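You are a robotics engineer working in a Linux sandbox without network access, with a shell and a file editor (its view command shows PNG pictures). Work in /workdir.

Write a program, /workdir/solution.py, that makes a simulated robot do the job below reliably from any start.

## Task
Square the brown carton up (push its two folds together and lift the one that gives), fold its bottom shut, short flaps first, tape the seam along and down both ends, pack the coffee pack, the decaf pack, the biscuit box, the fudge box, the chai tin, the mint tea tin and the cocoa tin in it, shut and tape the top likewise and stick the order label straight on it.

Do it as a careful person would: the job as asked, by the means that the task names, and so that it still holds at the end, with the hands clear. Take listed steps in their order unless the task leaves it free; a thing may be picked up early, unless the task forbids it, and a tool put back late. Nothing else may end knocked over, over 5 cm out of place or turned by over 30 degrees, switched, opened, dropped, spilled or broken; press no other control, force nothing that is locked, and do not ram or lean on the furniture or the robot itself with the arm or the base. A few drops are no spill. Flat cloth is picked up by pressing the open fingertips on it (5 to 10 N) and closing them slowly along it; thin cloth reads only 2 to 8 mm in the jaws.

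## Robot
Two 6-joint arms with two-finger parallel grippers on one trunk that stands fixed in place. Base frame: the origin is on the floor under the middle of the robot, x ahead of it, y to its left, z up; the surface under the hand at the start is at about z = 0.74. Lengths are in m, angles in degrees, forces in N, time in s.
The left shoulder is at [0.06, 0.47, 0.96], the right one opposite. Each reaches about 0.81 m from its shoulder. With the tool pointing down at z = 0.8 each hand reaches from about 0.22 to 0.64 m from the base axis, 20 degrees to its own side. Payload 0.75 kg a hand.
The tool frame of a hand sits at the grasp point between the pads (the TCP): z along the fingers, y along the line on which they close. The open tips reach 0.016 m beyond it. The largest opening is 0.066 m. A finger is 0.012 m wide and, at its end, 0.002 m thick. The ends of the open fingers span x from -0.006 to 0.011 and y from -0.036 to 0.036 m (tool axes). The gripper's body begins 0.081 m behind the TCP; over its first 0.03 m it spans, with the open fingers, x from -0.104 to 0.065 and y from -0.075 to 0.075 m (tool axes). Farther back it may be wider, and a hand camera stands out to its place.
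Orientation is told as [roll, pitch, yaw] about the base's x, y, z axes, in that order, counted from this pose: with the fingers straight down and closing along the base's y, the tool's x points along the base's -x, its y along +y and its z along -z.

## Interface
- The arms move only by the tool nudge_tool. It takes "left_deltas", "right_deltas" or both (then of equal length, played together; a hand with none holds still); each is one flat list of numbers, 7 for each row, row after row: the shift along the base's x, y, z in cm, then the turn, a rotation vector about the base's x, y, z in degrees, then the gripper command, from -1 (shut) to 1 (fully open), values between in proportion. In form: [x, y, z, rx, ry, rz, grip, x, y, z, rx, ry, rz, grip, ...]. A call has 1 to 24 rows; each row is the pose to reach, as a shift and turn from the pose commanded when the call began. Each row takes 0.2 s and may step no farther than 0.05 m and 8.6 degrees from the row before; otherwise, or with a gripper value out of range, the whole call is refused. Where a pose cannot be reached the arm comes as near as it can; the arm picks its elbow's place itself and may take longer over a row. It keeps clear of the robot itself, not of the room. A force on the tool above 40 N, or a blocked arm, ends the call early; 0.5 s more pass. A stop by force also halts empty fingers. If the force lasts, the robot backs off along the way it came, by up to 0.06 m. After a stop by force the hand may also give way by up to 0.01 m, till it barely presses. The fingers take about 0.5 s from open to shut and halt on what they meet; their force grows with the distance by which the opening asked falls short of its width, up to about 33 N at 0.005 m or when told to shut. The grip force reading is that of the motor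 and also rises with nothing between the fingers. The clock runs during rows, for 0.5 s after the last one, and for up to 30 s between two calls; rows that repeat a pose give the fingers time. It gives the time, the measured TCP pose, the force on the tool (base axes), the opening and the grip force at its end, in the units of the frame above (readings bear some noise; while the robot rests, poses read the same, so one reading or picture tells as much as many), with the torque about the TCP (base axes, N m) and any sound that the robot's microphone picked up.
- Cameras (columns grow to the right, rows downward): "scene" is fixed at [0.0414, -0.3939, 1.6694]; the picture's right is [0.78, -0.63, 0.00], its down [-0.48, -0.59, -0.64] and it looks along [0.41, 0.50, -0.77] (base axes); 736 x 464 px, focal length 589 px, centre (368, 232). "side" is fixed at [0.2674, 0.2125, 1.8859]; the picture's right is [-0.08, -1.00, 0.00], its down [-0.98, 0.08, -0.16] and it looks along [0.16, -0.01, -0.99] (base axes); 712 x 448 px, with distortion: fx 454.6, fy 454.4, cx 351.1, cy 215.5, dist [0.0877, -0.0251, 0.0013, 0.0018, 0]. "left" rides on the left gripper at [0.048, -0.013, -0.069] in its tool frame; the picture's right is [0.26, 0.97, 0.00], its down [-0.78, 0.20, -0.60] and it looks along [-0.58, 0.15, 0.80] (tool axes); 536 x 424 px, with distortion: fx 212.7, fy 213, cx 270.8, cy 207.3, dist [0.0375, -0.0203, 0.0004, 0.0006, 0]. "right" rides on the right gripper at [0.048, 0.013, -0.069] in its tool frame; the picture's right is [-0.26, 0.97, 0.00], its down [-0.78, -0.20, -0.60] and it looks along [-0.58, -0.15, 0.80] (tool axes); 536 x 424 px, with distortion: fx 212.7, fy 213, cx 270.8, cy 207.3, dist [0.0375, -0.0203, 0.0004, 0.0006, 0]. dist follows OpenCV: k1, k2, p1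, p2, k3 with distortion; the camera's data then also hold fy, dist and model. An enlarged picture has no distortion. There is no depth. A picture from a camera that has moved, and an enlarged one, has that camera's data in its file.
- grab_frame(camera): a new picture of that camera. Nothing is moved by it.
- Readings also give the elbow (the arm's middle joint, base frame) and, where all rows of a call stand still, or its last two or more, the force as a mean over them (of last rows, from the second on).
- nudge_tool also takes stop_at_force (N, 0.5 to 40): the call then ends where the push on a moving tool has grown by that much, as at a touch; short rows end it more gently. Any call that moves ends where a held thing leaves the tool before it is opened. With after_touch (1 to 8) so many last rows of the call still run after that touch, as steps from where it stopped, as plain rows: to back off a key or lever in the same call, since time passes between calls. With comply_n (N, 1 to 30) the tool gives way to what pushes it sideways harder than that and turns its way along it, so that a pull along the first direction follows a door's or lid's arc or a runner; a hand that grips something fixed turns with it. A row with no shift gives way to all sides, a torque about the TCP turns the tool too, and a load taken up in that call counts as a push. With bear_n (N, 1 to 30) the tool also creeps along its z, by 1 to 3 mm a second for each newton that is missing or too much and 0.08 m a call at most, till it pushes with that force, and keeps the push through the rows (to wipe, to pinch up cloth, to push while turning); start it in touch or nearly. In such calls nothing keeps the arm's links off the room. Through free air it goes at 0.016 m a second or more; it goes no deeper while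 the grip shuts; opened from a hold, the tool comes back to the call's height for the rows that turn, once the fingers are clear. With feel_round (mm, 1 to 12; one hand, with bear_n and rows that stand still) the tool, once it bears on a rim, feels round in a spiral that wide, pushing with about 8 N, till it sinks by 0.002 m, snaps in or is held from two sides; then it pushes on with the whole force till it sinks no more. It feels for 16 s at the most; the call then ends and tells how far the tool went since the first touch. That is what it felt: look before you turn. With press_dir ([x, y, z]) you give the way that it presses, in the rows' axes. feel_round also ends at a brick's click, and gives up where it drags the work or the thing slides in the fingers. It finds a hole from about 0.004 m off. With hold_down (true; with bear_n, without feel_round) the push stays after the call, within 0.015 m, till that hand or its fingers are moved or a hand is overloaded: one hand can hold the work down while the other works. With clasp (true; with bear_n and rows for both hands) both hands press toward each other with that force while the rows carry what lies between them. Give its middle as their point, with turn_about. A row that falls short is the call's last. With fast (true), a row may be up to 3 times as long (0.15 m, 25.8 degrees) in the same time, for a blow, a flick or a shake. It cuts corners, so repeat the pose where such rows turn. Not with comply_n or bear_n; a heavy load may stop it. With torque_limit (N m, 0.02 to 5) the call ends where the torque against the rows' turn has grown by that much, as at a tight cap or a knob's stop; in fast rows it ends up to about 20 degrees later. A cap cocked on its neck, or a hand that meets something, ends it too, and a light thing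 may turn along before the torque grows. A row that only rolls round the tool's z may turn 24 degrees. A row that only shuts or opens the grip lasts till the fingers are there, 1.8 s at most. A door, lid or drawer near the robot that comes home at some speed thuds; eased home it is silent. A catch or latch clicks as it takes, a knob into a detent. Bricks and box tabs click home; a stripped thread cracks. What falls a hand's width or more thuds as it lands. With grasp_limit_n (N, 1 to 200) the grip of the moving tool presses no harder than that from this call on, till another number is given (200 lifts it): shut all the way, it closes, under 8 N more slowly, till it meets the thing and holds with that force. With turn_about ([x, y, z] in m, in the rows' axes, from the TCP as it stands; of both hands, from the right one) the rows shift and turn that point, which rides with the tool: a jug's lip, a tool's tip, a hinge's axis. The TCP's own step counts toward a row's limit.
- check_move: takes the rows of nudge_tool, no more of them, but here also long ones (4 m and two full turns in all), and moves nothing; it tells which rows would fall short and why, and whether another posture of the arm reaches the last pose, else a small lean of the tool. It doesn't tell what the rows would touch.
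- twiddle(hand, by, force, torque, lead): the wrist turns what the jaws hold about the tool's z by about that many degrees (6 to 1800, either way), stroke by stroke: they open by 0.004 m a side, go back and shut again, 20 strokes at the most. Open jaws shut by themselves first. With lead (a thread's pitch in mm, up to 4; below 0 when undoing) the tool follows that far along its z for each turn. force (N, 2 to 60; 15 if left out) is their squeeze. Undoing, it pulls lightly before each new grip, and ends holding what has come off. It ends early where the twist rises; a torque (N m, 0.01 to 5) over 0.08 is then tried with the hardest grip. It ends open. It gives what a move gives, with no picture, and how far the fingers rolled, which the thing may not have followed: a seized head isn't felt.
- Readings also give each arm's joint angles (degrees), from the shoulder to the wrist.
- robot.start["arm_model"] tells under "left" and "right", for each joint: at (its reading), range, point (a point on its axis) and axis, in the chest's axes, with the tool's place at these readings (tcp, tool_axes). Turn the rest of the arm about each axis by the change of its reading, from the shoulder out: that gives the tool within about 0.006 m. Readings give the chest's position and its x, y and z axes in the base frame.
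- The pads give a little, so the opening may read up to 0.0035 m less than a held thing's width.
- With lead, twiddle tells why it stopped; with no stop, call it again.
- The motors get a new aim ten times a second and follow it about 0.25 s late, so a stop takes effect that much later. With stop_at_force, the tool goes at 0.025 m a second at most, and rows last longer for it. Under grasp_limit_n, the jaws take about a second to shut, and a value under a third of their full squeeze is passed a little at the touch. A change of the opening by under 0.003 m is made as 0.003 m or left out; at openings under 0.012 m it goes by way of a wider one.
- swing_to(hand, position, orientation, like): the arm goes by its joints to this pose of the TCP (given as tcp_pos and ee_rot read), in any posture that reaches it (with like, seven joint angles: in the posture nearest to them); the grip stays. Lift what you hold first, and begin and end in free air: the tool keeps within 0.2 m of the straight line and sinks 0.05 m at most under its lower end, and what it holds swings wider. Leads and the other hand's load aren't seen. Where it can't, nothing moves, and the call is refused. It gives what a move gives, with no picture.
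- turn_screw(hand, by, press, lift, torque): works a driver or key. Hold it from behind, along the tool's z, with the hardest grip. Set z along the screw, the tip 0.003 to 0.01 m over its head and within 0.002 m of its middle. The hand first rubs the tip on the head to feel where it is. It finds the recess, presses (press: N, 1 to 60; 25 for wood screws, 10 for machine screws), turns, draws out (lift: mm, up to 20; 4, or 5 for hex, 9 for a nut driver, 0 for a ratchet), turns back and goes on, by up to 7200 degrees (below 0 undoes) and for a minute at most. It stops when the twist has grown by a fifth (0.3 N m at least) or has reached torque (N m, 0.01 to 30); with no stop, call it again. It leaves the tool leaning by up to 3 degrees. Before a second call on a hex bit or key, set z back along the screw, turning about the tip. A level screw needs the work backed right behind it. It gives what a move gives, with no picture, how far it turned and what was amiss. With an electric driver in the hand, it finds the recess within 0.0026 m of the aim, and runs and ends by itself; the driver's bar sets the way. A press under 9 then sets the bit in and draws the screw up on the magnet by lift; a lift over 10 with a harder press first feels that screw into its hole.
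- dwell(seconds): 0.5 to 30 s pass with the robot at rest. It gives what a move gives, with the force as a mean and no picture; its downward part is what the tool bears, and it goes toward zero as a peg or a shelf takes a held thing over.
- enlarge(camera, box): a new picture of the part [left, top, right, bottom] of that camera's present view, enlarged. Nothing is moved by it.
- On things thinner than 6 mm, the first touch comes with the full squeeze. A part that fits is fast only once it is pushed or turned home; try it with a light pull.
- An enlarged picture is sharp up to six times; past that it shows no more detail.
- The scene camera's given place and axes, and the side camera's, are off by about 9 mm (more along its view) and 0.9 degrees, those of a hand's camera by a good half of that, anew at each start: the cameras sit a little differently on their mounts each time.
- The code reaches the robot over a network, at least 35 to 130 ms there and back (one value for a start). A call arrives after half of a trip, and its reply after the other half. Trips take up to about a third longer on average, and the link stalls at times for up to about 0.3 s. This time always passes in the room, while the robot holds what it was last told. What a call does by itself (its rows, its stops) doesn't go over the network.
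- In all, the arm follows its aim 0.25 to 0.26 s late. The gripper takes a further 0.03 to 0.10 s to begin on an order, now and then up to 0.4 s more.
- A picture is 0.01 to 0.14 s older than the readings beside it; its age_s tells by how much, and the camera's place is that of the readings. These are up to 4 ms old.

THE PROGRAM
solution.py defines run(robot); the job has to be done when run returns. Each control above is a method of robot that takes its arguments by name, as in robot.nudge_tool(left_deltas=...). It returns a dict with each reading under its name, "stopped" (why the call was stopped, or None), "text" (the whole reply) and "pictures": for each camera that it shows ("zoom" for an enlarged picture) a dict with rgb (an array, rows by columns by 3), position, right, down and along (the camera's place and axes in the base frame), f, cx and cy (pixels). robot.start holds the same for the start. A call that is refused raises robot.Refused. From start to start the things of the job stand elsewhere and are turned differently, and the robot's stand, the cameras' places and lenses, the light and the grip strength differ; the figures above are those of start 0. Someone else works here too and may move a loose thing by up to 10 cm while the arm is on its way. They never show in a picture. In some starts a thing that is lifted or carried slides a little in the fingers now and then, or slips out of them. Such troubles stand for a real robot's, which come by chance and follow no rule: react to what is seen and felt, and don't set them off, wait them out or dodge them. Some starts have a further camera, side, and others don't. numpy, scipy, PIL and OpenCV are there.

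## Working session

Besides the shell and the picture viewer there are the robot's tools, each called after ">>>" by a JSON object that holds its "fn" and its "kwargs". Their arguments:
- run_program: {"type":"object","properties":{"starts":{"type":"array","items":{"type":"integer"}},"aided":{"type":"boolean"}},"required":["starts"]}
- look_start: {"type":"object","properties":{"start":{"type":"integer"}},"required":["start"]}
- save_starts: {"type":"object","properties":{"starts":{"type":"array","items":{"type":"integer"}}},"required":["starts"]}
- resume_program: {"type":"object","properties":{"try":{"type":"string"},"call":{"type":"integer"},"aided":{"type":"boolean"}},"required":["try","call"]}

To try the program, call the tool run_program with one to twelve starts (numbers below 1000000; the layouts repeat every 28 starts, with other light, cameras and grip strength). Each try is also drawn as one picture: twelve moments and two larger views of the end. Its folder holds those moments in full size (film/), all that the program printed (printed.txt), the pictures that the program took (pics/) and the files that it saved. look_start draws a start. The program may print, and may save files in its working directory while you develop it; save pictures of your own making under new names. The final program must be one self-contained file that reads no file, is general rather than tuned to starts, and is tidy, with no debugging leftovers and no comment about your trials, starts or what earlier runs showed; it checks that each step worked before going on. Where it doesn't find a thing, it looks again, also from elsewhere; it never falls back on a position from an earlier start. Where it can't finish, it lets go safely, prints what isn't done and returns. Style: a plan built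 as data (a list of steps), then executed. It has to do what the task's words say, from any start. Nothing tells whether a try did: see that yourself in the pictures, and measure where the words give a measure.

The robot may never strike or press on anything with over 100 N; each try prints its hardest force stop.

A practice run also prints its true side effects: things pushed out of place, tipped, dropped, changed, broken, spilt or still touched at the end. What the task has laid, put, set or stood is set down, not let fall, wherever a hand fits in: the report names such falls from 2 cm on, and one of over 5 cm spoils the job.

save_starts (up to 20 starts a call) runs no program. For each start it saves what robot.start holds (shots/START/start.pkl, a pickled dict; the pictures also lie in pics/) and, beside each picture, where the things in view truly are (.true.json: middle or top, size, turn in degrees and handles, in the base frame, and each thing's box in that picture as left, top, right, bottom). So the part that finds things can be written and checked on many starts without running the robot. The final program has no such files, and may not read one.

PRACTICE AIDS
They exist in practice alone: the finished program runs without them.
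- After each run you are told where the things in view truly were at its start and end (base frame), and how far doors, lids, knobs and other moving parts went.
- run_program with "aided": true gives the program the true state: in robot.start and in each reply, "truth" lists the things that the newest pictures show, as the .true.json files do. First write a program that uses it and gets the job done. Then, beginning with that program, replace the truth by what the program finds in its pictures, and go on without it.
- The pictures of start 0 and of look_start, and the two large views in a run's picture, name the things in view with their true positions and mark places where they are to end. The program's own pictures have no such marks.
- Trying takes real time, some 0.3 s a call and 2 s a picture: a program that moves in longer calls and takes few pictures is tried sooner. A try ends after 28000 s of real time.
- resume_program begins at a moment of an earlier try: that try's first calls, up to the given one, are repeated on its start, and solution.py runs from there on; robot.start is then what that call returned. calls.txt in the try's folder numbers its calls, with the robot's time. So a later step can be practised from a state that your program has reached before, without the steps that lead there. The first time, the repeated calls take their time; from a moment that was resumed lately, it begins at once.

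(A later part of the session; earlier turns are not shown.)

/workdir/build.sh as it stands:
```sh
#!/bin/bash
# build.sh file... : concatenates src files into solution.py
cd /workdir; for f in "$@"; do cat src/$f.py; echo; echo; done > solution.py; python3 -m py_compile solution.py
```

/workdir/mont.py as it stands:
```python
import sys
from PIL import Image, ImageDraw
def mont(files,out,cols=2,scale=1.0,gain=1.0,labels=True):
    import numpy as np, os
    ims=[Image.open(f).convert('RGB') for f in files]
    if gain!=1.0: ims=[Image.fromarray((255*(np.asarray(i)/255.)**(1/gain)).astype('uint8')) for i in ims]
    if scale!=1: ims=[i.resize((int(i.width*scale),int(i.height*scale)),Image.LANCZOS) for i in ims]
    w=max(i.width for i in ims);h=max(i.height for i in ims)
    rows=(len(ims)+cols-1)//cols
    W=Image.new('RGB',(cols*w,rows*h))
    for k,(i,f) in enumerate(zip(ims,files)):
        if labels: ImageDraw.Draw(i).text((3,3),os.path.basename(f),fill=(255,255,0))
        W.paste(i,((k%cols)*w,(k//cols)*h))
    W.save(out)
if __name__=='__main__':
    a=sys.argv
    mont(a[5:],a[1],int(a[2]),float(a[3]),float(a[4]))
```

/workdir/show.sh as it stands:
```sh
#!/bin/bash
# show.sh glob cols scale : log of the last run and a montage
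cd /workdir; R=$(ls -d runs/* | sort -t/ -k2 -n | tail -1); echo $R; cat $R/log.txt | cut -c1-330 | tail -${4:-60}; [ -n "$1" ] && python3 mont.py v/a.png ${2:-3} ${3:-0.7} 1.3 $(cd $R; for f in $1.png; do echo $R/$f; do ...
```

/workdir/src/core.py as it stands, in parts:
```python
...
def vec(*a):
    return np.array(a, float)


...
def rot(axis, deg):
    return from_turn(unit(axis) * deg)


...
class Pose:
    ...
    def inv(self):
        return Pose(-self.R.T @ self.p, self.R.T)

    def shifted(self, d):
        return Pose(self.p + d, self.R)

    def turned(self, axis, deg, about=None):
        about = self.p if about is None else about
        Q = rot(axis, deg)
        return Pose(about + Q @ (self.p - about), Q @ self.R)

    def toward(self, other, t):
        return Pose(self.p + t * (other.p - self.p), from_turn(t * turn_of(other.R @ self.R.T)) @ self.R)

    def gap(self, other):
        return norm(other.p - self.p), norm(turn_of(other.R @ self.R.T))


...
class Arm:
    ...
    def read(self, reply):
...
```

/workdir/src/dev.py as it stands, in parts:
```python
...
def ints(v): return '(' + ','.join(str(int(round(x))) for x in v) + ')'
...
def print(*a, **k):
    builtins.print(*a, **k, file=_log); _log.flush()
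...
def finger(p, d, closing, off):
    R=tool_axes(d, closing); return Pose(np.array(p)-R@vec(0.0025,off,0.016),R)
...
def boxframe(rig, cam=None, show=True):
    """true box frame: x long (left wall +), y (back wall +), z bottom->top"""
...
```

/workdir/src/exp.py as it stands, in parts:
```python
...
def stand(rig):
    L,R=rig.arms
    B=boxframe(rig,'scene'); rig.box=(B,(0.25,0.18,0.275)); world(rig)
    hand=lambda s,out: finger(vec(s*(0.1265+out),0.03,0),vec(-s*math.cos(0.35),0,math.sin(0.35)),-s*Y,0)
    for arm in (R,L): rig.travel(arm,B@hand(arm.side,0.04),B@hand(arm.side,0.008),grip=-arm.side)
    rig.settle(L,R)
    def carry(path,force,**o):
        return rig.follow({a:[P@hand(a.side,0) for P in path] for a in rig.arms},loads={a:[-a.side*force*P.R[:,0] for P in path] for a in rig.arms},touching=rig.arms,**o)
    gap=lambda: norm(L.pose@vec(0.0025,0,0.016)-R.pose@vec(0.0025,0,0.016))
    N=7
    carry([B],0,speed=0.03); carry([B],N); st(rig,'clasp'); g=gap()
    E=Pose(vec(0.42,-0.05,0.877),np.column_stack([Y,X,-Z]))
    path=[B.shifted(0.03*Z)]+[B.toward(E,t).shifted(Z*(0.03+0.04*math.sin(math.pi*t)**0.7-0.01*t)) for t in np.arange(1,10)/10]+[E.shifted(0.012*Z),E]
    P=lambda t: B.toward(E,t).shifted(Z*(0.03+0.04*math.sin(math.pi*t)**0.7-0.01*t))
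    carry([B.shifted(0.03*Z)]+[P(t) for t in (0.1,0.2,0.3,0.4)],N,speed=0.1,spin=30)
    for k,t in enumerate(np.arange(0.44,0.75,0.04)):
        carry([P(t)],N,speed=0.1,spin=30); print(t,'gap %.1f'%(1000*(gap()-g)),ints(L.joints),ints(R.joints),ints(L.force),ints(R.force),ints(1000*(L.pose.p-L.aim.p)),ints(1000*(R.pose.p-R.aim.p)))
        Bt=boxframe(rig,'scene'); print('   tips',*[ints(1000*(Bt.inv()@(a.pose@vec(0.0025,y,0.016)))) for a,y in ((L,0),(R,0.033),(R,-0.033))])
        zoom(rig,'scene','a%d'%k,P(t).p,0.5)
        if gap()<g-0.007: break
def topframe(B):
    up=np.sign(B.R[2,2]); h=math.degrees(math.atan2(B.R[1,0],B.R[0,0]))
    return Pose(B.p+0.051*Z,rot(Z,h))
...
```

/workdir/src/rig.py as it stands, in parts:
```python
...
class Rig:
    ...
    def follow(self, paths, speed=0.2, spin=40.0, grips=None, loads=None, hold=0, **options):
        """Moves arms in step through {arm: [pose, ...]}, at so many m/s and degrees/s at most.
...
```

>>> {"fn": "resume_program", "kwargs": {"try": "049_start4", "call": 27, "aided": true}}

```text
start 4: the program ran to its end; ended at 61 s after 29 calls; force stops 0; side effects: tp carton right is still touched; tp carton left is still touched; picture: runs/051_start4/film.png
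truly, at the start (base frame, m): brown carton middle [0.4, -0.085, 0.742], turned -90.0 degrees; coffee pack middle [0.304, 0.172, 0.757], turned -114.0 degrees; brown carton inside top [0.355, -0.085, 0.828], turned -90.0 degrees; decaf pack middle [0.42, 0.333, 0.757], turned 74.0 degrees; biscuit box middle [0.461, 0.151, 0.755], turned 24.0 degrees; fudge box middle [0.603, -0.041, 0.754], turned -148.0 degrees; chai tin middle [0.575, 0.096, 0.758], turned 164.0 degrees; mint tea tin middle [0.5, 0.245, 0.758], turned 106.0 degrees; cocoa tin middle [0.618, 0.211, 0.758], turned 14.0 degrees; order label middle [0.645, -0.47, 0.815], turned -90.0 degrees; brown carton left bottom flap middle [0.31, -0.05, 0.749], turned to 0.0 degrees (shut 90.0, open 0.0); brown carton front bottom flap middle [0.306, -0.085, 0.742], turned to 0.0 degrees (shut 90.0, open 0.0); brown carton left wall middle [0.4, -0.05, 0.749], turned to 2.0 degrees (shut 90.0, open 0.0); brown carton back bottom flap middle [0.306, -0.255, 0.752], turned to 0.0 degrees (shut 90.0, open 0.0); brown carton back wall middle [0.4, -0.255, 0.752], turned to 178.0 degrees (shut 90.0, open 0.0); brown carton left top flap middle [0.49, -0.05, 0.749], turned to 0.0 degrees (shut 90.0, open 0.0)
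truly, at the end (base frame, m): brown carton middle [0.41, -0.067, 0.782], turned -100.0 degrees; coffee pack middle [0.304, 0.172, 0.757], turned -114.0 degrees; decaf pack middle [0.42, 0.333, 0.757], turned 74.0 degrees; biscuit box middle [0.461, 0.151, 0.755], turned 24.0 degrees; fudge box middle [0.603, -0.041, 0.754], turned -148.0 degrees; chai tin middle [0.575, 0.096, 0.758], turned 164.0 degrees; mint tea tin middle [0.5, 0.245, 0.758], turned 106.0 degrees; cocoa tin middle [0.618, 0.211, 0.758], turned 14.0 degrees; order label middle [0.645, -0.47, 0.815], turned -90.0 degrees; brown carton left wall middle [0.431, 0.044, 0.91], turned to 109.2 degrees (shut 90.0, open 0.0); brown carton left bottom flap middle [0.342, 0.061, 0.91], turned to 0.0 degrees (shut 90.0, open 0.0); brown carton left top flap middle [0.519, 0.028, 0.91], turned to -0.0 degrees (shut 90.0, open 0.0); brown carton right wall middle [0.39, -0.181, 0.828], turned to 109.2 degrees (shut 90.0, open 0.0); brown carton right top flap middle [0.478, -0.197, 0.828], turned to 0.0 degrees (shut 90.0, open 0.0); brown carton back wall middle [0.41, -0.07, 0.956], turned to 70.8 degrees (shut 90.0, open 0.0); brown carton back top flap middle [0.502, -0.087, 0.956], turned to 0.0 degrees (shut 90.0, open 0.0)
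truly, parts that move: brown carton left bottom flap turns from 90 (shut) to 0 (open) degrees: 0 at the start, 0 to 0 on the way, 0 at the end; brown carton front bottom flap turns from 90 (shut) to 0 (open) degrees: 0 at the start, 0 to 0 on the way, 0 at the end; brown carton left wall turns from 90 (shut) to 0 (open) degrees: 2 at the start, 2 to 109.2 on the way, 109.2 at the end; brown carton back bottom flap turns from 90 (shut) to 0 (open) degrees: 0 at the start, 0 to 0 on the way, 0 at the end; brown carton back wall turns from 90 (shut) to 0 (open) degrees: 178 at the start, 70.8 to 178 on the way, 70.8 at the end; brown carton left top flap turns from 90 (shut) to 0 (open) degrees: 0 at the start, 0 to 0 on the way, -0 at the end; brown carton right wall turns from 90 (shut) to 0 (open) degrees: 91.9 at the start, 90 to 109.2 on the way, 109.2 at the end; brown carton right bottom flap turns from 90 (shut) to 0 (open) degrees: 0 at the start, 0 to 0 on the way, -0 at the end
```

```bash
cd /workdir; ./show.sh 'a?' 3 0.6
```

```text
runs/051_start4
    B(399,-101,829) hd89.6 up(100,-1,0) phi91.9 res0.6 backB=0 backT=0 rightB=0 rightT=0
clasp t=49.7 | l s(3,-1,-1) p(398,41,856) e(1,-1,-2) r0.5 F(-1,6,0) o0.0 | r s(2,0,-2) p(398,-243,858) e(3,0,0) r0.4 F(-2,-6,4) o65.8
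0.44 gap 0.2 (36,26,112,120,46,-12) (10,17,128,108,64,-20) (0,6,-5) (0,-8,-6) (0,-2,-4) (2,-1,-4)
    B(408,-79,914) hd90.0 up(77,0,-64) phi90.5 res0.4 leftB=0 leftT=0 rightB=0 rightT=0
   tips (125,28,2) (-127,62,2) (-127,-4,2)
0.48 gap 0.2 (36,26,112,117,46,-6) (10,17,127,106,63,-14) (-1,7,-6) (-2,-8,-6) (1,-1,-4) (1,-1,-3)
    B(410,-77,915) hd89.8 up(73,0,-68) phi90.4 res0.5 leftB=0 leftT=0 rightB=0 rightT=0
   tips (126,28,2) (-127,62,2) (-127,-4,1)
0.52 gap -0.2 (35,26,111,114,46,1) (10,17,125,103,63,-8) (0,6,-5) (-4,-8,1) (1,-2,-4) (1,-1,-2)
    B(410,-75,918) hd89.7 up(68,-1,-73) phi90.5 res0.5 leftB=0 leftT=0 rightB=0 rightT=0
   tips (125,28,2) (-126,62,2) (-127,-4,2)
0.5599999999999999 gap 0.1 (34,26,110,111,46,6) (10,17,123,101,62,-3) (-3,8,-2) (-5,-8,1) (1,-3,-3) (2,-2,-2)
    B(412,-74,920) hd90.0 up(64,0,-77) phi90.5 res0.4 leftB=0 leftT=0 rightB=0 rightT=0
   tips (126,28,3) (-126,62,2) (-127,-4,2)
0.5999999999999999 gap -0.5 (34,26,108,108,46,12) (11,18,122,100,62,2) (-5,7,1) (-4,-8,1) (1,-3,0) (2,-2,-3)
    B(388,-64,904) hd74.4 up(79,-15,-60) phi97.1 res0.5 leftB=0 leftT=0 rightT=0
   tips (129,25,2) (-102,116,50) (-122,56,31)
0.6399999999999999 gap -18.5 (34,26,108,105,46,18) (13,18,121,98,62,7) (-5,5,2) (-6,-3,2) (-6,-10,1) (-7,9,-3)
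    B(410,-68,869) hd79.7 up(98,-18,0) phi109.2 res0.5 backT=0 leftB=0 leftT=0 rightT=0
   tips (135,24,0) (-71,113,68) (-95,84,14)
    B(410,-68,869) hd79.7 up(98,-18,0) phi109.2 res0.5 backT=0 leftB=0 leftT=0 rightT=0
```

View /workdir/v/a.png

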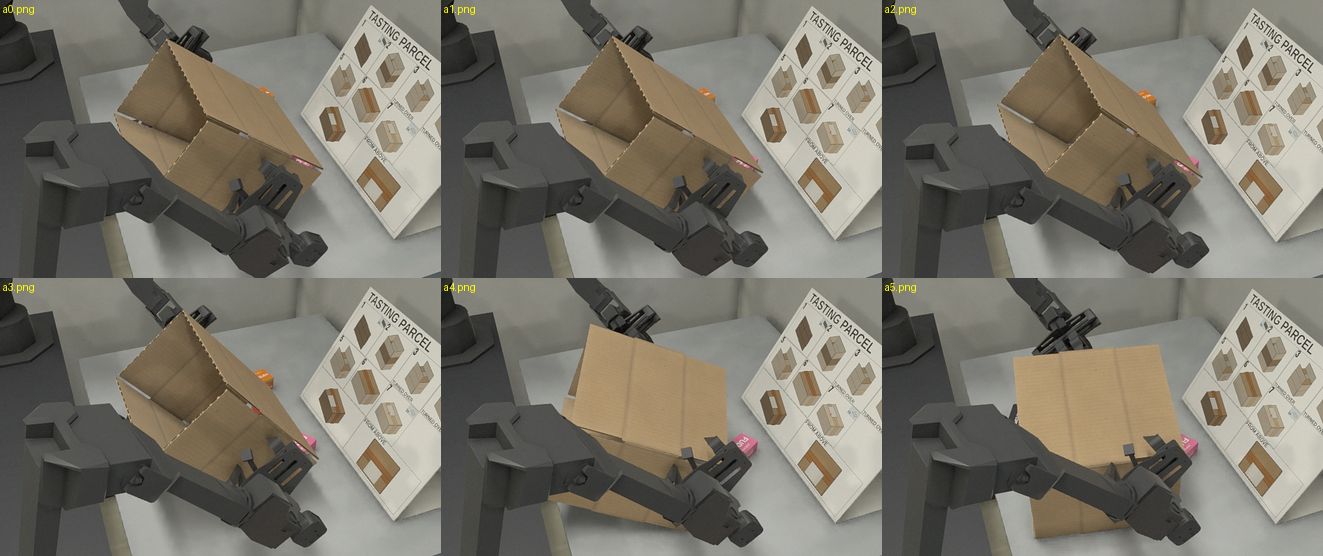

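```bash
cd /workdir; python3 - <<'EOF'
s=open('src/exp.py').read()
a=s.index("    P=lambda t"); b=s.index("def topframe")
s=s[:a]+'''    for h in (0.08,0.12,0.15,0.19,0.1,0.03):
        carry([B.shifted(h*Z)],N,speed=0.1); print(h,'gap %.1f'%(1000*(gap()-g))); Bt=boxframe(rig,'scene')
        if gap()<g-0.007: return
    P=lambda t: B.toward(E,t).shifted(Z*(0.03+0.04*math.sin(math.pi*t)**0.7-0.01*t))
    for t in np.arange(0.1,1.01,0.1):
        carry([P(min(t,1))],N,speed=0.1,spin=30); print(t,'gap %.1f'%(1000*(gap()-g))); Bt=boxframe(rig,'scene')
        if gap()<g-0.007: break
'''+s[b:]
open('src/exp.py','w').write(s)
EOF
./build.sh core see calib rig dev exp
```

```text
(no output)
```

>>> {"fn": "resume_program", "kwargs": {"try": "049_start4", "call": 27, "aided": true}}

```text
start 4: the program ran to its end; ended at 67 s after 35 calls; force stops 0; side effects: tp carton back top is still touched; picture: runs/052_start4/film.png
truly, at the start (base frame, m): brown carton middle [0.4, -0.085, 0.742], turned -90.0 degrees; coffee pack middle [0.304, 0.172, 0.757], turned -114.0 degrees; brown carton inside top [0.355, -0.085, 0.828], turned -90.0 degrees; decaf pack middle [0.42, 0.333, 0.757], turned 74.0 degrees; biscuit box middle [0.461, 0.151, 0.755], turned 24.0 degrees; fudge box middle [0.603, -0.041, 0.754], turned -148.0 degrees; chai tin middle [0.575, 0.096, 0.758], turned 164.0 degrees; mint tea tin middle [0.5, 0.245, 0.758], turned 106.0 degrees; cocoa tin middle [0.618, 0.211, 0.758], turned 14.0 degrees; order label middle [0.645, -0.47, 0.815], turned -90.0 degrees; brown carton left bottom flap middle [0.31, -0.05, 0.749], turned to 0.0 degrees (shut 90.0, open 0.0); brown carton front bottom flap middle [0.306, -0.085, 0.742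], turned to 0.0 degrees (shut 90.0, open 0.0); brown carton left wall middle [0.4, -0.05, 0.749], turned to 2.0 degrees (shut 90.0, open 0.0); brown carton back bottom flap middle [0.306, -0.255, 0.752], turned to 0.0 degrees (shut 90.0, open 0.0); brown carton back wall middle [0.4, -0.255, 0.752], turned to 178.0 degrees (shut 90.0, open 0.0); brown carton left top flap middle [0.49, -0.05, 0.749], turned to 0.0 degrees (shut 90.0, open 0.0)
truly, at the end (base frame, m): brown carton middle [0.346, -0.066, 0.742], turned -92.0 degrees; coffee pack middle [0.304, 0.172, 0.757], turned -114.0 degrees; decaf pack middle [0.42, 0.333, 0.757], turned 74.0 degrees; biscuit box middle [0.461, 0.151, 0.755], turned 24.0 degrees; fudge box middle [0.603, -0.041, 0.754], turned -148.0 degrees; chai tin middle [0.575, 0.096, 0.758], turned 164.0 degrees; mint tea tin middle [0.5, 0.245, 0.758], turned 106.0 degrees; cocoa tin middle [0.618, 0.211, 0.758], turned 14.0 degrees; order label middle [0.645, -0.47, 0.815], turned -90.0 degrees; brown carton right top flap middle [0.432, -0.186, 0.828], turned to 1.3 degrees (shut 90.0, open 0.0); brown carton left top flap middle [0.439, 0.056, 0.829], turned to 0.7 degrees (shut 90.0, open 0.0); brown carton back top flap middle [0.44, -0.061, 0.915], turned to 0.1 degrees (shut 90.0, open 0.0); brown carton left wall middle [0.349, 0.059, 0.829], turned to 92.4 degrees (shut 90.0, open 0.0); brown carton right wall middle [0.342, -0.184, 0.829], turned to 92.4 degrees (shut 90.0, open 0.0); brown carton back wall middle [0.346, -0.059, 0.915], turned to 87.6 degrees (shut 90.0, open 0.0); brown carton left bottom flap middle [0.259, 0.062, 0.829], turned to 0.0 degrees (shut 90.0, open 0.0)
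truly, parts that move: brown carton left bottom flap turns from 90 (shut) to 0 (open) degrees: 0 at the start, 0 to 0 on the way, 0 at the end; brown carton front bottom flap turns from 90 (shut) to 0 (open) degrees: 0 at the start, 0 to 0 on the way, 0 at the end; brown carton left wall turns from 90 (shut) to 0 (open) degrees: 2 at the start, 2 to 95.5 on the way, 92.4 at the end; brown carton back bottom flap turns from 90 (shut) to 0 (open) degrees: 0 at the start, 0 to 0 on the way, 0 at the end; brown carton back wall turns from 90 (shut) to 0 (open) degrees: 178 at the start, 84.5 to 178 on the way, 87.6 at the end; brown carton left top flap turns from 90 (shut) to 0 (open) degrees: 0 at the start, 0 to 1.5 on the way, 0.7 at the end; brown carton right wall turns from 90 (shut) to 0 (open) degrees: 91.9 at the start, 89 to 95.5 on the way, 92.4 at the end; brown carton right bottom flap turns from 90 (shut) to 0 (open) degrees: 0 at the start, 0 to 0 on the way, 0 at the end
```

```bash
cd /workdir; ./show.sh | cut -c1-70; sed -i 's/grip=-arm.side/grip=arm.side/' src/exp.py; ./build.sh core see calib rig dev exp
```

```text
runs/052_start4
    B(399,-101,829) hd89.6 up(100,-1,0) phi91.9 res0.6 backB=0 backT=0
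clasp t=49.6 | l s(2,-1,-2) p(399,41,859) e(3,-1,0) r0.3 F(-3,9,3) o0.
0.08 gap -0.4
    B(397,-99,906) hd89.6 up(100,-1,0) phi89.1 res0.6 leftB=0 leftT=0 
0.12 gap -0.6
    B(396,-99,946) hd89.3 up(100,-1,-1) phi89.2 res0.5 leftB=0 leftT=0
0.15 gap -0.8
    B(397,-100,975) hd89.3 up(100,-1,-1) phi89.2 res0.5 leftB=0 leftT=
0.19 gap -0.7
    B(400,-101,1016) hd89.5 up(100,-1,-1) phi89.6 res0.5 leftB=0 leftT
0.1 gap -0.5
    B(400,-101,927) hd89.3 up(100,-1,-1) phi89.7 res0.4 leftB=0 leftT=
0.03 gap -0.1
    B(398,-100,857) hd89.0 up(100,-2,0) phi90.3 res0.5 leftB=0 leftT=0
0.1 gap -0.4
    B(400,-97,876) hd89.7 up(99,-1,-16) phi89.1 res0.6 leftB=0 leftT=0
0.2 gap -0.2
    B(402,-91,890) hd90.3 up(95,0,-31) phi89.3 res0.5 leftB=0 leftT=0 
0.30000000000000004 gap -0.0
    B(403,-87,901) hd90.3 up(89,0,-46) phi89.5 res0.5 leftB=0 leftT=0 
0.4 gap 0.3
    B(405,-82,909) hd90.4 up(81,0,-59) phi89.5 res0.5 leftB=0 leftT=0 
0.5 gap 0.1
    B(408,-76,914) hd90.8 up(70,0,-71) phi89.5 res0.7 leftB=0 leftT=0 
0.6 gap 0.3
    B(410,-71,918) hd90.9 up(58,1,-81) phi89.3 res0.5 leftB=0 leftT=0 
0.7000000000000001 gap -13.3
    B(345,-63,829) hd88.3 up(100,-3,0) phi92.2 res0.5 backT=0 leftB=0 
    B(346,-62,828) hd88.4 up(100,-3,0) phi92.4 res0.7 backT=0 leftB=0 
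```

>>> {"fn": "resume_program", "kwargs": {"try": "049_start4", "call": 27, "aided": true}}

```text
start 4: the program ran to its end; ended at 68 s after 36 calls; force stops 0; side effects: tp carton left bottom is still touched; tp carton right bottom is still touched; picture: runs/053_start4/film.png
truly, at the start (base frame, m): brown carton middle [0.4, -0.085, 0.742], turned -90.0 degrees; coffee pack middle [0.304, 0.172, 0.757], turned -114.0 degrees; brown carton inside top [0.355, -0.085, 0.828], turned -90.0 degrees; decaf pack middle [0.42, 0.333, 0.757], turned 74.0 degrees; biscuit box middle [0.461, 0.151, 0.755], turned 24.0 degrees; fudge box middle [0.603, -0.041, 0.754], turned -148.0 degrees; chai tin middle [0.575, 0.096, 0.758], turned 164.0 degrees; mint tea tin middle [0.5, 0.245, 0.758], turned 106.0 degrees; cocoa tin middle [0.618, 0.211, 0.758], turned 14.0 degrees; order label middle [0.645, -0.47, 0.815], turned -90.0 degrees; brown carton left bottom flap middle [0.31, -0.05, 0.749], turned to 0.0 degrees (shut 90.0, open 0.0); brown carton front bottom flap middle [0.306, -0.085, 0.742], turned to 0.0 degrees (shut 90.0, open 0.0); brown carton left wall middle [0.4, -0.05, 0.749], turned to 2.0 degrees (shut 90.0, open 0.0); brown carton back bottom flap middle [0.306, -0.255, 0.752], turned to 0.0 degrees (shut 90.0, open 0.0); brown carton back wall middle [0.4, -0.255, 0.752], turned to 178.0 degrees (shut 90.0, open 0.0); brown carton left top flap middle [0.49, -0.05, 0.749], turned to 0.0 degrees (shut 90.0, open 0.0)
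truly, at the end (base frame, m): brown carton middle [0.342, -0.061, 0.876], turned -67.0 degrees; coffee pack middle [0.304, 0.172, 0.757], turned -114.0 degrees; brown carton inside top [0.421, -0.026, 0.921], turned -67.0 degrees; decaf pack middle [0.42, 0.333, 0.757], turned 74.0 degrees; biscuit box middle [0.461, 0.151, 0.755], turned 24.0 degrees; fudge box middle [0.603, -0.041, 0.754], turned -148.0 degrees; chai tin middle [0.575, 0.096, 0.758], turned 164.0 degrees; mint tea tin middle [0.5, 0.245, 0.758], turned 106.0 degrees; cocoa tin middle [0.618, 0.211, 0.758], turned 14.0 degrees; order label middle [0.645, -0.47, 0.815], turned -90.0 degrees; brown carton left bottom flap middle [0.381, 0.048, 0.966], turned to 0.1 degrees (shut 90.0, open 0.0); brown carton right bottom flap middle [0.476, -0.176, 0.966], turned to 0.2 degrees (shut 90.0, open 0.0); brown carton right wall middle [0.476, -0.176, 0.876], turned to 64.0 degrees (shut 90.0, open 0.0); brown carton left wall middle [0.381, 0.048, 0.876], turned to 64.0 degrees (shut 90.0, open 0.0); brown carton right top flap middle [0.476, -0.176, 0.787], turned to -0.0 degrees (shut 90.0, open 0.0); brown carton back bottom flap middle [0.515, -0.067, 0.97], turned to -0.1 degrees (shut 90.0, open 0.0)
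truly, parts that move: brown carton left bottom flap turns from 90 (shut) to 0 (open) degrees: 0 at the start, 0 to 0.1 on the way, 0.1 at the end; brown carton front bottom flap turns from 90 (shut) to 0 (open) degrees: 0 at the start, 0 to 0 on the way, 0 at the end; brown carton left wall turns from 90 (shut) to 0 (open) degrees: 2 at the start, 2 to 91.9 on the way, 64 at the end; brown carton back bottom flap turns from 90 (shut) to 0 (open) degrees: 0 at the start, -0.1 to 0 on the way, -0.1 at the end; brown carton back wall turns from 90 (shut) to 0 (open) degrees: 178 at the start, 88.1 to 178 on the way, 90.9 at the end; brown carton left top flap turns from 90 (shut) to 0 (open) degrees: 0 at the start, 0 to 0 on the way, -0 at the end; brown carton right wall turns from 90 (shut) to 0 (open) degrees: 91.9 at the start, 64 to 91.9 on the way, 64 at the end; brown carton right bottom flap turns from 90 (shut) to 0 (open) degrees: 0 at the start, 0 to 0.2 on the way, 0.2 at the end
```

```bash
cd /workdir; ./show.sh | cut -c1-70
```

```text
runs/053_start4
    B(399,-101,829) hd89.6 up(100,-1,0) phi91.9 res0.6 backB=0 backT=0
clasp t=50.4 | l s(2,-1,0) p(397,41,860) e(0,0,1) r0.2 F(-4,9,4) o65.7
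0.08 gap -0.4
    B(398,-100,907) hd89.2 up(100,-1,0) phi88.5 res0.7 leftB=0 leftT=0
0.12 gap -0.5
    B(399,-100,945) hd88.6 up(100,-2,0) phi88.0 res0.7 leftB=0 leftT=0
0.15 gap -0.9
    B(401,-100,977) hd87.9 up(100,-4,0) phi88.0 res0.5 leftB=0 leftT=0
0.19 gap -1.0
    B(402,-100,1016) hd88.6 up(100,-2,0) phi88.2 res0.6 leftB=0 leftT=
0.1 gap -0.2
    B(401,-100,928) hd88.7 up(100,-2,1) phi89.2 res0.5 leftB=0 leftT=0
0.03 gap -0.2
    B(399,-100,858) hd89.4 up(100,-1,1) phi89.1 res0.6 leftB=0 leftT=0
0.1 gap -0.1
    B(401,-95,877) hd89.7 up(99,-1,-16) phi88.5 res0.4 leftB=0 leftT=0
0.2 gap -0.0
    B(402,-90,890) hd90.0 up(95,-1,-31) phi88.3 res0.5 leftB=0 leftT=0
0.30000000000000004 gap -0.1
    B(404,-86,901) hd90.2 up(89,0,-45) phi88.5 res0.5 leftB=0 leftT=0 
0.4 gap 0.0
    B(407,-81,908) hd90.4 up(81,0,-59) phi88.5 res0.7 leftB=0 leftT=0 
0.5 gap 0.4
    B(410,-75,914) hd90.3 up(71,0,-71) phi88.3 res0.4 leftB=0 leftT=0 
0.6 gap -0.1
    B(412,-71,918) hd91.0 up(59,1,-81) phi87.8 res0.7 leftB=0 leftT=0 
0.7000000000000001 gap -23.4
    B(429,-64,876) hd113.4 up(0,0,-100) phi64.0 res0.7 backB=0 leftB=0
    B(429,-64,876) hd113.4 up(0,0,-100) phi64.0 res0.7 backB=0 leftB=0
```

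```bash
cd /workdir; python3 - <<'EOF'
s=open('src/exp.py').read().replace('grip=arm.side','grip=-arm.side').replace('N=7','N=14')
a=s.index("    for h in (0.08"); b=s.index("def topframe")
s=s[:a]+'''    P=lambda t: B.toward(E,t).shifted(Z*(0.03+0.04*math.sin(math.pi*t)**0.7-0.01*t))
    carry([B.shifted(0.03*Z)]+[P(t) for t in (0.1,0.2,0.3,0.4,0.5,0.55)],N,speed=0.1,spin=30)
    for t in [0.57,0.58,0.59,0.60,0.61,0.62,0.64,0.67,0.7,0.8,0.9]:
        carry([P(t)],N,speed=0.1,spin=30)
        for _ in range(2):
            Bt=boxframe(rig,'scene',False); print(t,rig.shot.get('time'),ints(1000*Bt.p),ints(1000*Bt.R[:,2]),'%.1f'%rig.phi,'tips',*[ints(1000*(Bt.inv()@(a.pose@vec(0.0025,y,0.016)))) for a,y in ((L,0),(R,0.033),(R,-0.033))],ints(R.force),R.opening)
        if gap()<g-0.007: break
'''+s[b:]
open('src/exp.py','w').write(s)
EOF
./build.sh core see calib rig dev exp
```

```text
(no output)
```

>>> {"fn": "resume_program", "kwargs": {"try": "049_start4", "call": 27, "aided": true}}

```text
start 4: the program ran to its end; ended at 63 s after 34 calls; force stops 0; side effects: tp carton left is still touched; tp carton right bottom is still touched; picture: runs/054_start4/film.png
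truly, at the start (base frame, m): brown carton middle [0.4, -0.085, 0.742], turned -90.0 degrees; coffee pack middle [0.304, 0.172, 0.757], turned -114.0 degrees; brown carton inside top [0.355, -0.085, 0.828], turned -90.0 degrees; decaf pack middle [0.42, 0.333, 0.757], turned 74.0 degrees; biscuit box middle [0.461, 0.151, 0.755], turned 24.0 degrees; fudge box middle [0.603, -0.041, 0.754], turned -148.0 degrees; chai tin middle [0.575, 0.096, 0.758], turned 164.0 degrees; mint tea tin middle [0.5, 0.245, 0.758], turned 106.0 degrees; cocoa tin middle [0.618, 0.211, 0.758], turned 14.0 degrees; order label middle [0.645, -0.47, 0.815], turned -90.0 degrees; brown carton left bottom flap middle [0.31, -0.05, 0.749], turned to 0.0 degrees (shut 90.0, open 0.0); brown carton front bottom flap middle [0.306, -0.085, 0.742], turned to 0.0 degrees (shut 90.0, open 0.0); brown carton left wall middle [0.4, -0.05, 0.749], turned to 2.0 degrees (shut 90.0, open 0.0); brown carton back bottom flap middle [0.306, -0.255, 0.752], turned to 0.0 degrees (shut 90.0, open 0.0); brown carton back wall middle [0.4, -0.255, 0.752], turned to 178.0 degrees (shut 90.0, open 0.0); brown carton left top flap middle [0.49, -0.05, 0.749], turned to 0.0 degrees (shut 90.0, open 0.0)
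truly, at the end (base frame, m): brown carton middle [0.383, -0.054, 0.861], turned -40.0 degrees; coffee pack middle [0.304, 0.172, 0.757], turned -114.0 degrees; brown carton inside top [0.42, -0.01, 0.94], turned -40.0 degrees; decaf pack middle [0.42, 0.333, 0.757], turned 74.0 degrees; biscuit box middle [0.461, 0.151, 0.755], turned 24.0 degrees; fudge box middle [0.603, -0.041, 0.754], turned -148.0 degrees; chai tin middle [0.575, 0.096, 0.758], turned 164.0 degrees; mint tea tin middle [0.5, 0.245, 0.758], turned 106.0 degrees; cocoa tin middle [0.618, 0.211, 0.758], turned 14.0 degrees; order label middle [0.645, -0.47, 0.815], turned -90.0 degrees; brown carton left wall middle [0.371, 0.035, 0.892], turned to 49.3 degrees (shut 90.0, open 0.0); brown carton left bottom flap middle [0.345, 0.004, 0.972], turned to 0.0 degrees (shut 90.0, open 0.0); brown carton front bottom flap middle [0.356, -0.086, 0.945], turned to 0.0 degrees (shut 90.0, open 0.0); brown carton right bottom flap middle [0.53, -0.153, 0.971], turned to 1.2 degrees (shut 90.0, open 0.0); brown carton left top flap middle [0.397, 0.066, 0.812], turned to -0.0 degrees (shut 90.0, open 0.0); brown carton back wall middle [0.544, -0.034, 0.921], turned to 130.7 degrees (shut 90.0, open 0.0)
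truly, parts that move: brown carton left bottom flap turns from 90 (shut) to 0 (open) degrees: 0 at the start, 0 to 0 on the way, 0 at the end; brown carton front bottom flap turns from 90 (shut) to 0 (open) degrees: 0 at the start, 0 to 0 on the way, 0 at the end; brown carton left wall turns from 90 (shut) to 0 (open) degrees: 2 at the start, 2 to 91.9 on the way, 49.3 at the end; brown carton back bottom flap turns from 90 (shut) to 0 (open) degrees: 0 at the start, 0 to 0 on the way, 0 at the end; brown carton back wall turns from 90 (shut) to 0 (open) degrees: 178 at the start, 88.1 to 178 on the way, 130.7 at the end; brown carton left top flap turns from 90 (shut) to 0 (open) degrees: 0 at the start, 0 to 0 on the way, -0 at the end; brown carton right wall turns from 90 (shut) to 0 (open) degrees: 91.9 at the start, 47.7 to 91.9 on the way, 47.7 at the end; brown carton right bottom flap turns from 90 (shut) to 0 (open) degrees: 0 at the start, 0 to 1.2 on the way, 1.2 at the end
```

```bash
cd /workdir; ./show.sh | cut -c1-150
```

```text
runs/054_start4
    B(399,-101,829) hd89.6 up(100,-1,0) phi91.9 res0.6 backB=0 backT=0 rightB=0 rightT=0
clasp t=50.1 | l s(2,-1,-2) p(399,41,858) e(2,-1,0) r0.6 F(-4,18,2) o0.0 | r s(2,0,-2) p(396,-243,858) e(2,0,-1) r0.4 F(-3,-16,1) o66.0
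0.57 None (410,-74,918) (623,16,-782) 88.7 tips (124,30,2) (-129,61,0) (-127,-5,0) (-6,-15,1) 0.066
0.57 None (410,-74,918) (624,17,-781) 88.7 tips (124,30,2) (-128,61,0) (-127,-5,0) (-6,-15,1) 0.066
0.58 None (410,-74,918) (608,21,-793) 88.7 tips (124,30,3) (-128,61,0) (-127,-5,0) (-4,-15,2) 0.066
0.58 None (410,-74,918) (608,21,-793) 88.7 tips (124,30,3) (-128,61,0) (-127,-5,0) (-4,-15,2) 0.066
0.59 None (411,-73,918) (597,25,-802) 88.8 tips (124,30,3) (-128,61,0) (-127,-5,0) (-5,-15,2) 0.066
0.59 None (411,-73,918) (597,25,-802) 88.8 tips (124,30,3) (-128,61,0) (-127,-5,0) (-5,-15,2) 0.066
0.6 None (411,-73,919) (583,26,-812) 88.8 tips (124,30,2) (-128,61,0) (-127,-5,0) (-6,-14,1) 0.066
0.6 None (411,-73,919) (583,27,-812) 88.8 tips (124,30,2) (-128,61,-1) (-127,-5,0) (-6,-14,1) 0.066
0.61 None (414,-72,918) (574,50,-817) 88.8 tips (124,30,3) (-128,60,-6) (-127,-6,-6) (-4,-16,0) 0.066
0.61 None (414,-72,917) (576,52,-816) 88.8 tips (124,30,3) (-128,60,-6) (-127,-6,-7) (-4,-16,0) 0.066
0.62 None (416,-72,918) (561,54,-826) 88.8 tips (124,30,2) (-129,59,-6) (-127,-7,-7) (-5,-15,0) 0.066
0.62 None (415,-72,918) (562,54,-825) 88.8 tips (124,30,3) (-129,59,-6) (-127,-7,-7) (-5,-15,0) 0.066
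0.64 None (414,-71,916) (541,57,-839) 88.8 tips (125,30,3) (-129,62,-7) (-127,-4,-7) (-5,-16,0) 0.066
0.64 None (415,-71,916) (541,56,-839) 88.8 tips (125,29,2) (-128,62,-7) (-127,-4,-7) (-5,-16,0) 0.066
0.67 None (447,-58,918) (594,197,-780) 50.0 tips (95,53,-2) (-123,-35,-39) (-88,-91,-48) (-6,-5,2) 0.066
0.67 None (460,-51,914) (486,311,-817) 47.7 tips (87,60,-1) (-104,-64,-69) (-60,-113,-71) (-6,-5,2) 0.066
    B(464,-44,892) hd140.0 up(29,35,-89) phi49.3 res0.4 frontB=0 leftB=0 leftT=0 rightB=1
```

```bash
cd /workdir; python3 - <<'EOF'
s=open('src/exp.py').read().replace('grip=-arm.side','grip=-1').replace('N=14','N=8').replace("vec(s*(0.1265+out),0.03,0)","vec(s*(0.1265+out),0.012,-0.025)")
a=s.index("    carry([B.shifted(0.03*Z)]+"); b=s.index("def topframe")
s=s[:a]+'''    carry([B.shifted(0.03*Z)],N,speed=0.1)
    for t in [0.15,0.3,0.45,0.55,0.62,0.7,0.8,0.9,1.0]:
        carry([P(t)],N,speed=0.1,spin=30)
        Bt=boxframe(rig,'scene',False); print(t,ints(1000*Bt.p),ints(1000*Bt.R[:,2]),ints(1000*P(t).R[:,2]),'%.1f'%rig.phi,'tips',*[ints(1000*(Bt.inv()@(a.pose@vec(0.0025,y,0.016)))) for a,y in ((L,0),(R,0))],ints(R.force))
        if gap()<g-0.007: return
    carry([E],N,speed=0.03); carry([E],0); rig.follow({a:[E@hand(a.side,0.05)] for a in rig.arms},speed=0.08)
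    return True
'''+s[b:]
open('src/exp.py','w').write(s)
EOF
./build.sh core see calib rig dev exp
```

```text
(no output)
```

>>> {"fn": "resume_program", "kwargs": {"try": "049_start4", "call": 27, "aided": true}}

```text
start 4: the program ran to its end; ended at 58 s after 19 calls; force stops 0; side effects: none; picture: runs/055_start4/film.png
truly, at the start (base frame, m): brown carton middle [0.4, -0.085, 0.742], turned -90.0 degrees; coffee pack middle [0.304, 0.172, 0.757], turned -114.0 degrees; brown carton inside top [0.355, -0.085, 0.828], turned -90.0 degrees; decaf pack middle [0.42, 0.333, 0.757], turned 74.0 degrees; biscuit box middle [0.461, 0.151, 0.755], turned 24.0 degrees; fudge box middle [0.603, -0.041, 0.754], turned -148.0 degrees; chai tin middle [0.575, 0.096, 0.758], turned 164.0 degrees; mint tea tin middle [0.5, 0.245, 0.758], turned 106.0 degrees; cocoa tin middle [0.618, 0.211, 0.758], turned 14.0 degrees; order label middle [0.645, -0.47, 0.815], turned -90.0 degrees; brown carton left bottom flap middle [0.31, -0.05, 0.749], turned to 0.0 degrees (shut 90.0, open 0.0); brown carton front bottom flap middle [0.306, -0.085, 0.742], turned to 0.0 degrees (shut 90.0, open 0.0); brown carton left wall middle [0.4, -0.05, 0.749], turned to 2.0 degrees (shut 90.0, open 0.0); brown carton back bottom flap middle [0.306, -0.255, 0.752], turned to 0.0 degrees (shut 90.0, open 0.0); brown carton back wall middle [0.4, -0.255, 0.752], turned to 178.0 degrees (shut 90.0, open 0.0); brown carton left top flap middle [0.49, -0.05, 0.749], turned to 0.0 degrees (shut 90.0, open 0.0)
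truly, at the end (base frame, m): brown carton middle [0.375, -0.07, 0.742], turned -73.0 degrees; coffee pack middle [0.302, 0.136, 0.757], turned -113.0 degrees; decaf pack middle [0.42, 0.333, 0.757], turned 74.0 degrees; biscuit box middle [0.461, 0.151, 0.755], turned 24.0 degrees; fudge box middle [0.603, -0.041, 0.754], turned -148.0 degrees; chai tin middle [0.575, 0.096, 0.758], turned 164.0 degrees; mint tea tin middle [0.5, 0.245, 0.758], turned 106.0 degrees; cocoa tin middle [0.618, 0.211, 0.758], turned 14.0 degrees; order label middle [0.645, -0.47, 0.815], turned -90.0 degrees; brown carton left top flap middle [0.429, 0.065, 0.829], turned to -0.0 degrees (shut 90.0, open 0.0); brown carton left wall middle [0.343, 0.039, 0.829], turned to 84.6 degrees (shut 90.0, open 0.0); brown carton right wall middle [0.412, -0.194, 0.828], turned to 84.6 degrees (shut 90.0, open 0.0); brown carton back wall middle [0.38, -0.085, 0.915], turned to 95.4 degrees (shut 90.0, open 0.0); brown carton right bottom flap middle [0.326, -0.22, 0.828], turned to 0.0 degrees (shut 90.0, open 0.0); brown carton back bottom flap middle [0.29, -0.112, 0.915], turned to 0.2 degrees (shut 90.0, open 0.0); brown carton back top flap middle [0.469, -0.058, 0.915], turned to 0.1 degrees (shut 90.0, open 0.0)
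truly, parts that move: brown carton left bottom flap turns from 90 (shut) to 0 (open) degrees: 0 at the start, 0 to 0 on the way, -0 at the end; brown carton front bottom flap turns from 90 (shut) to 0 (open) degrees: 0 at the start, 0 to 0 on the way, 0 at the end; brown carton left wall turns from 90 (shut) to 0 (open) degrees: 2 at the start, 2 to 91.9 on the way, 84.6 at the end; brown carton back bottom flap turns from 90 (shut) to 0 (open) degrees: 0 at the start, 0 to 0.2 on the way, 0.2 at the end; brown carton back wall turns from 90 (shut) to 0 (open) degrees: 178 at the start, 88.1 to 178 on the way, 95.4 at the end; brown carton left top flap turns from 90 (shut) to 0 (open) degrees: 0 at the start, 0 to 0 on the way, -0 at the end; brown carton right wall turns from 90 (shut) to 0 (open) degrees: 91.9 at the start, 75.5 to 91.9 on the way, 84.6 at the end; brown carton right bottom flap turns from 90 (shut) to 0 (open) degrees: 0 at the start, 0 to 0 on the way, 0 at the end
```

```bash
cd /workdir; ./show.sh 'a?' 3 0.6 | cut -c1-200
```

```text
runs/055_start4
    B(399,-101,829) hd89.6 up(100,-1,0) phi91.9 res0.6 backB=0 backT=0 rightB=0 rightT=0
clasp t=51.4 | l s(-6,4,-25) p(382,44,847) e(11,3,7) r2.4 F(5,7,24) o0.0 | r s(0,-1,-3) p(367,-240,839) e(-3,3,-1) r0.7 F(-2,-6,3) o0.0
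0.15 (386,-89,873) (968,63,-244) (973,-5,-233) 78.3 tips (121,17,-16) (-129,9,-27) (1,-4,-7)
0.3 (392,-81,891) (899,41,-437) (891,-4,-453) 78.3 tips (121,16,-16) (-129,9,-27) (0,-6,-5)
0.45 (397,-74,903) (802,20,-597) (761,-3,-649) 77.0 tips (121,16,-16) (-129,8,-27) (-2,-5,-5)
0.55 (377,-68,856) (951,309,1) (650,-3,-760) 82.4 tips (88,91,42) (-137,58,-22) (-1,-1,-4)
    B(376,-73,829) hd106.5 up(96,28,0) phi87.1 res0.8 backB=0 backT=0 leftT=0 rightB=0Traceback (most recent call last):
  File "/workdir/mont.py", line 17, in <module>
    mont(a[5:],a[1],int(a[2]),float(a[3]),float(a[4]))
    ~~~~^^^^^^^^^^^^^^^^^^^^^^^^^^^^^^^^^^^^^^^^^^^^^^
  File "/workdir/mont.py", line 5, in mont
    ims=[Image.open(f).convert('RGB') for f in files]
         ~~~~~~~~~~^^^
    fp = builtins.open(filename, "rb")
FileNotFoundError: [Errno 2] No such file or directory: 'runs/055_start4/a?.png'
```

```bash
cd /workdir; python3 - <<'EOF'
s=open('src/exp.py').read()
s=s.replace("hand=lambda s,out: finger(vec(s*(0.1265+out),0.012,-0.025),vec(-s*math.cos(0.35),0,math.sin(0.35)),-s*Y,0)","hand=lambda s,out: finger(vec(s*(0.1265+out),0.03,-0.015),vec(-s*math.cos(0.35),0,math.sin(0.35)),-s*rot(X,ROLL)@Y,0)")
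s=s.replace("START=4","START=4; ROLL=-35").replace("ints(R.force))","ints(L.joints),ints(R.joints))").replace("[0.15,0.3,0.45,0.55,0.62,0.7,0.8,0.9,1.0]","np.arange(1,15)/14")
open('src/exp.py','w').write(s)
EOF
./build.sh core see calib rig dev exp
```

```text
(no output)
```

>>> {"fn": "resume_program", "kwargs": {"try": "049_start4", "call": 27, "aided": true}}

```text
start 4: the program ran to its end; ended at 63 s after 28 calls; force stops 0; side effects: none; picture: runs/056_start4/film.png
truly, at the start (base frame, m): brown carton middle [0.4, -0.085, 0.742], turned -90.0 degrees; coffee pack middle [0.304, 0.172, 0.757], turned -114.0 degrees; brown carton inside top [0.355, -0.085, 0.828], turned -90.0 degrees; decaf pack middle [0.42, 0.333, 0.757], turned 74.0 degrees; biscuit box middle [0.461, 0.151, 0.755], turned 24.0 degrees; fudge box middle [0.603, -0.041, 0.754], turned -148.0 degrees; chai tin middle [0.575, 0.096, 0.758], turned 164.0 degrees; mint tea tin middle [0.5, 0.245, 0.758], turned 106.0 degrees; cocoa tin middle [0.618, 0.211, 0.758], turned 14.0 degrees; order label middle [0.645, -0.47, 0.815], turned -90.0 degrees; brown carton left bottom flap middle [0.31, -0.05, 0.749], turned to 0.0 degrees (shut 90.0, open 0.0); brown carton front bottom flap middle [0.306, -0.085, 0.742], turned to 0.0 degrees (shut 90.0, open 0.0); brown carton left wall middle [0.4, -0.05, 0.749], turned to 2.0 degrees (shut 90.0, open 0.0); brown carton back bottom flap middle [0.306, -0.255, 0.752], turned to 0.0 degrees (shut 90.0, open 0.0); brown carton back wall middle [0.4, -0.255, 0.752], turned to 178.0 degrees (shut 90.0, open 0.0); brown carton left top flap middle [0.49, -0.05, 0.749], turned to 0.0 degrees (shut 90.0, open 0.0)
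truly, at the end (base frame, m): brown carton middle [0.387, -0.092, 0.875], turned -46.0 degrees; coffee pack middle [0.304, 0.172, 0.757], turned -114.0 degrees; brown carton inside top [0.443, -0.038, 0.934], turned -46.0 degrees; decaf pack middle [0.42, 0.333, 0.757], turned 74.0 degrees; biscuit box middle [0.461, 0.151, 0.755], turned 24.0 degrees; fudge box middle [0.603, -0.041, 0.754], turned -148.0 degrees; chai tin middle [0.575, 0.096, 0.758], turned 164.0 degrees; mint tea tin middle [0.5, 0.245, 0.758], turned 106.0 degrees; cocoa tin middle [0.618, 0.211, 0.758], turned 14.0 degrees; order label middle [0.645, -0.47, 0.815], turned -90.0 degrees; brown carton left bottom flap middle [0.371, 0.019, 0.977], turned to 0.0 degrees (shut 90.0, open 0.0); brown carton left wall middle [0.382, 0.029, 0.889], turned to 68.4 degrees (shut 90.0, open 0.0); brown carton front bottom flap middle [0.376, -0.103, 0.967], turned to 0.0 degrees (shut 90.0, open 0.0); brown carton right bottom flap middle [0.539, -0.156, 0.977], turned to 1.3 degrees (shut 90.0, open 0.0); brown carton left top flap middle [0.393, 0.04, 0.8], turned to 0.0 degrees (shut 90.0, open 0.0); brown carton right wall middle [0.551, -0.146, 0.889], turned to 68.4 degrees (shut 90.0, open 0.0)
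truly, parts that move: brown carton left bottom flap turns from 90 (shut) to 0 (open) degrees: 0 at the start, 0 to 0 on the way, 0 at the end; brown carton front bottom flap turns from 90 (shut) to 0 (open) degrees: 0 at the start, 0 to 0 on the way, 0 at the end; brown carton left wall turns from 90 (shut) to 0 (open) degrees: 2 at the start, 2 to 91.9 on the way, 68.4 at the end; brown carton back bottom flap turns from 90 (shut) to 0 (open) degrees: 0 at the start, 0 to 0 on the way, 0 at the end; brown carton back wall turns from 90 (shut) to 0 (open) degrees: 178 at the start, 88.1 to 178 on the way, 98.3 at the end; brown carton left top flap turns from 90 (shut) to 0 (open) degrees: 0 at the start, 0 to 0 on the way, 0 at the end; brown carton right wall turns from 90 (shut) to 0 (open) degrees: 91.9 at the start, 63.1 to 91.9 on the way, 68.4 at the end; brown carton right bottom flap turns from 90 (shut) to 0 (open) degrees: 0 at the start, 0 to 1.5 on the way, 1.3 at the end
```

```bash
cd /workdir; ./show.sh | cut -c1-200
```

```text
runs/056_start4
    B(399,-101,829) hd89.6 up(100,-1,0) phi91.9 res0.6 backB=0 backT=0 rightB=0 rightT=0
clasp t=50.8 | l s(2,1,-3) p(381,41,859) e(0,0,-1) r0.4 F(-1,8,1) o0.0 | r s(0,-1,-3) p(378,-242,858) e(-1,1,-1) r0.5 F(-3,-8,2) o0.0
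0.07142857142857142 (391,-92,871) (956,-15,-292) (994,-6,-111) 81.4 tips (120,31,-16) (-130,28,-17) (44,33,120,145,63,-98) (9,25,140,120,81,-107)
0.14285714285714285 (393,-88,881) (913,-16,-407) (975,-5,-222) 80.9 tips (120,30,-16) (-130,29,-17) (43,30,120,142,58,-89) (10,21,139,119,77,-96)
0.21428571428571427 (395,-86,890) (859,-13,-512) (944,-5,-329) 80.3 tips (120,31,-16) (-131,28,-17) (42,28,119,138,54,-79) (10,18,138,117,72,-85)
0.2857142857142857 (398,-81,900) (798,-5,-603) (901,-4,-433) 80.2 tips (120,30,-16) (-131,28,-18) (40,26,118,133,51,-69) (10,16,136,114,69,-74)
0.35714285714285715 (399,-78,906) (726,1,-687) (847,-4,-531) 80.2 tips (120,31,-16) (-131,28,-18) (39,24,117,128,48,-58) (10,15,133,111,66,-64)
0.42857142857142855 (402,-76,911) (646,-2,-763) (782,-4,-623) 80.2 tips (120,30,-16) (-131,28,-18) (38,24,115,122,46,-47) (11,14,131,108,64,-54)
0.5 (403,-71,914) (564,-7,-826) (707,-3,-707) 80.2 tips (120,31,-16) (-131,28,-18) (36,23,113,116,46,-36) (11,14,128,104,63,-44)
0.5714285714285714 (405,-67,916) (474,0,-880) (624,-3,-782) 80.2 tips (120,31,-15) (-131,28,-18) (35,23,111,110,45,-25) (11,14,125,101,62,-34)
0.6428571428571429 (465,-49,900) (79,236,-969) (532,-2,-847) 63.8 tips (109,35,-27) (-65,-107,-79) (35,24,109,105,46,-14) (13,15,122,98,62,-25)
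    B(466,-59,889) hd134.1 up(12,12,-98) phi68.4 res0.8 frontB=0 leftB=0 leftT=0 rightB=1
```

```bash
cd /workdir; python3 - <<'EOF'
s=open('src/exp.py').read()
a=s.index("    carry([B.shifted(0.03*Z)],N"); b=s.index("def topframe")
s=s[:a]+'''    H=B.shifted(0.075*Z)
    ways=[H,H.shifted(0.05*X),H.shifted(0.1*X),H.shifted(0.05*Y),H.shifted(-0.05*Y),H]+[H.shifted(0.02*Z).turned(Y,a) for a in (-15,-30,-15,0,15,30,40,50,58,66,74,82,90)]
    for k,P in enumerate(ways):
        carry([P],N,speed=0.1,spin=30)
        Bt=boxframe(rig,'scene',False); print(k,ints(1000*Bt.p),ints(1000*Bt.R[:,2]),ints(1000*P.R[:,2]),'%.1f'%rig.phi,'tips',*[ints(1000*(Bt.inv()@(a.pose@vec(0.0025,y,0.016)))) for a,y in ((L,0),(R,0))],ints(L.joints),ints(R.joints))
        if gap()<g-0.007: return
'''+s[b:]
open('src/exp.py','w').write(s)
EOF
./build.sh core see calib rig dev exp
```

```text
(no output)
```

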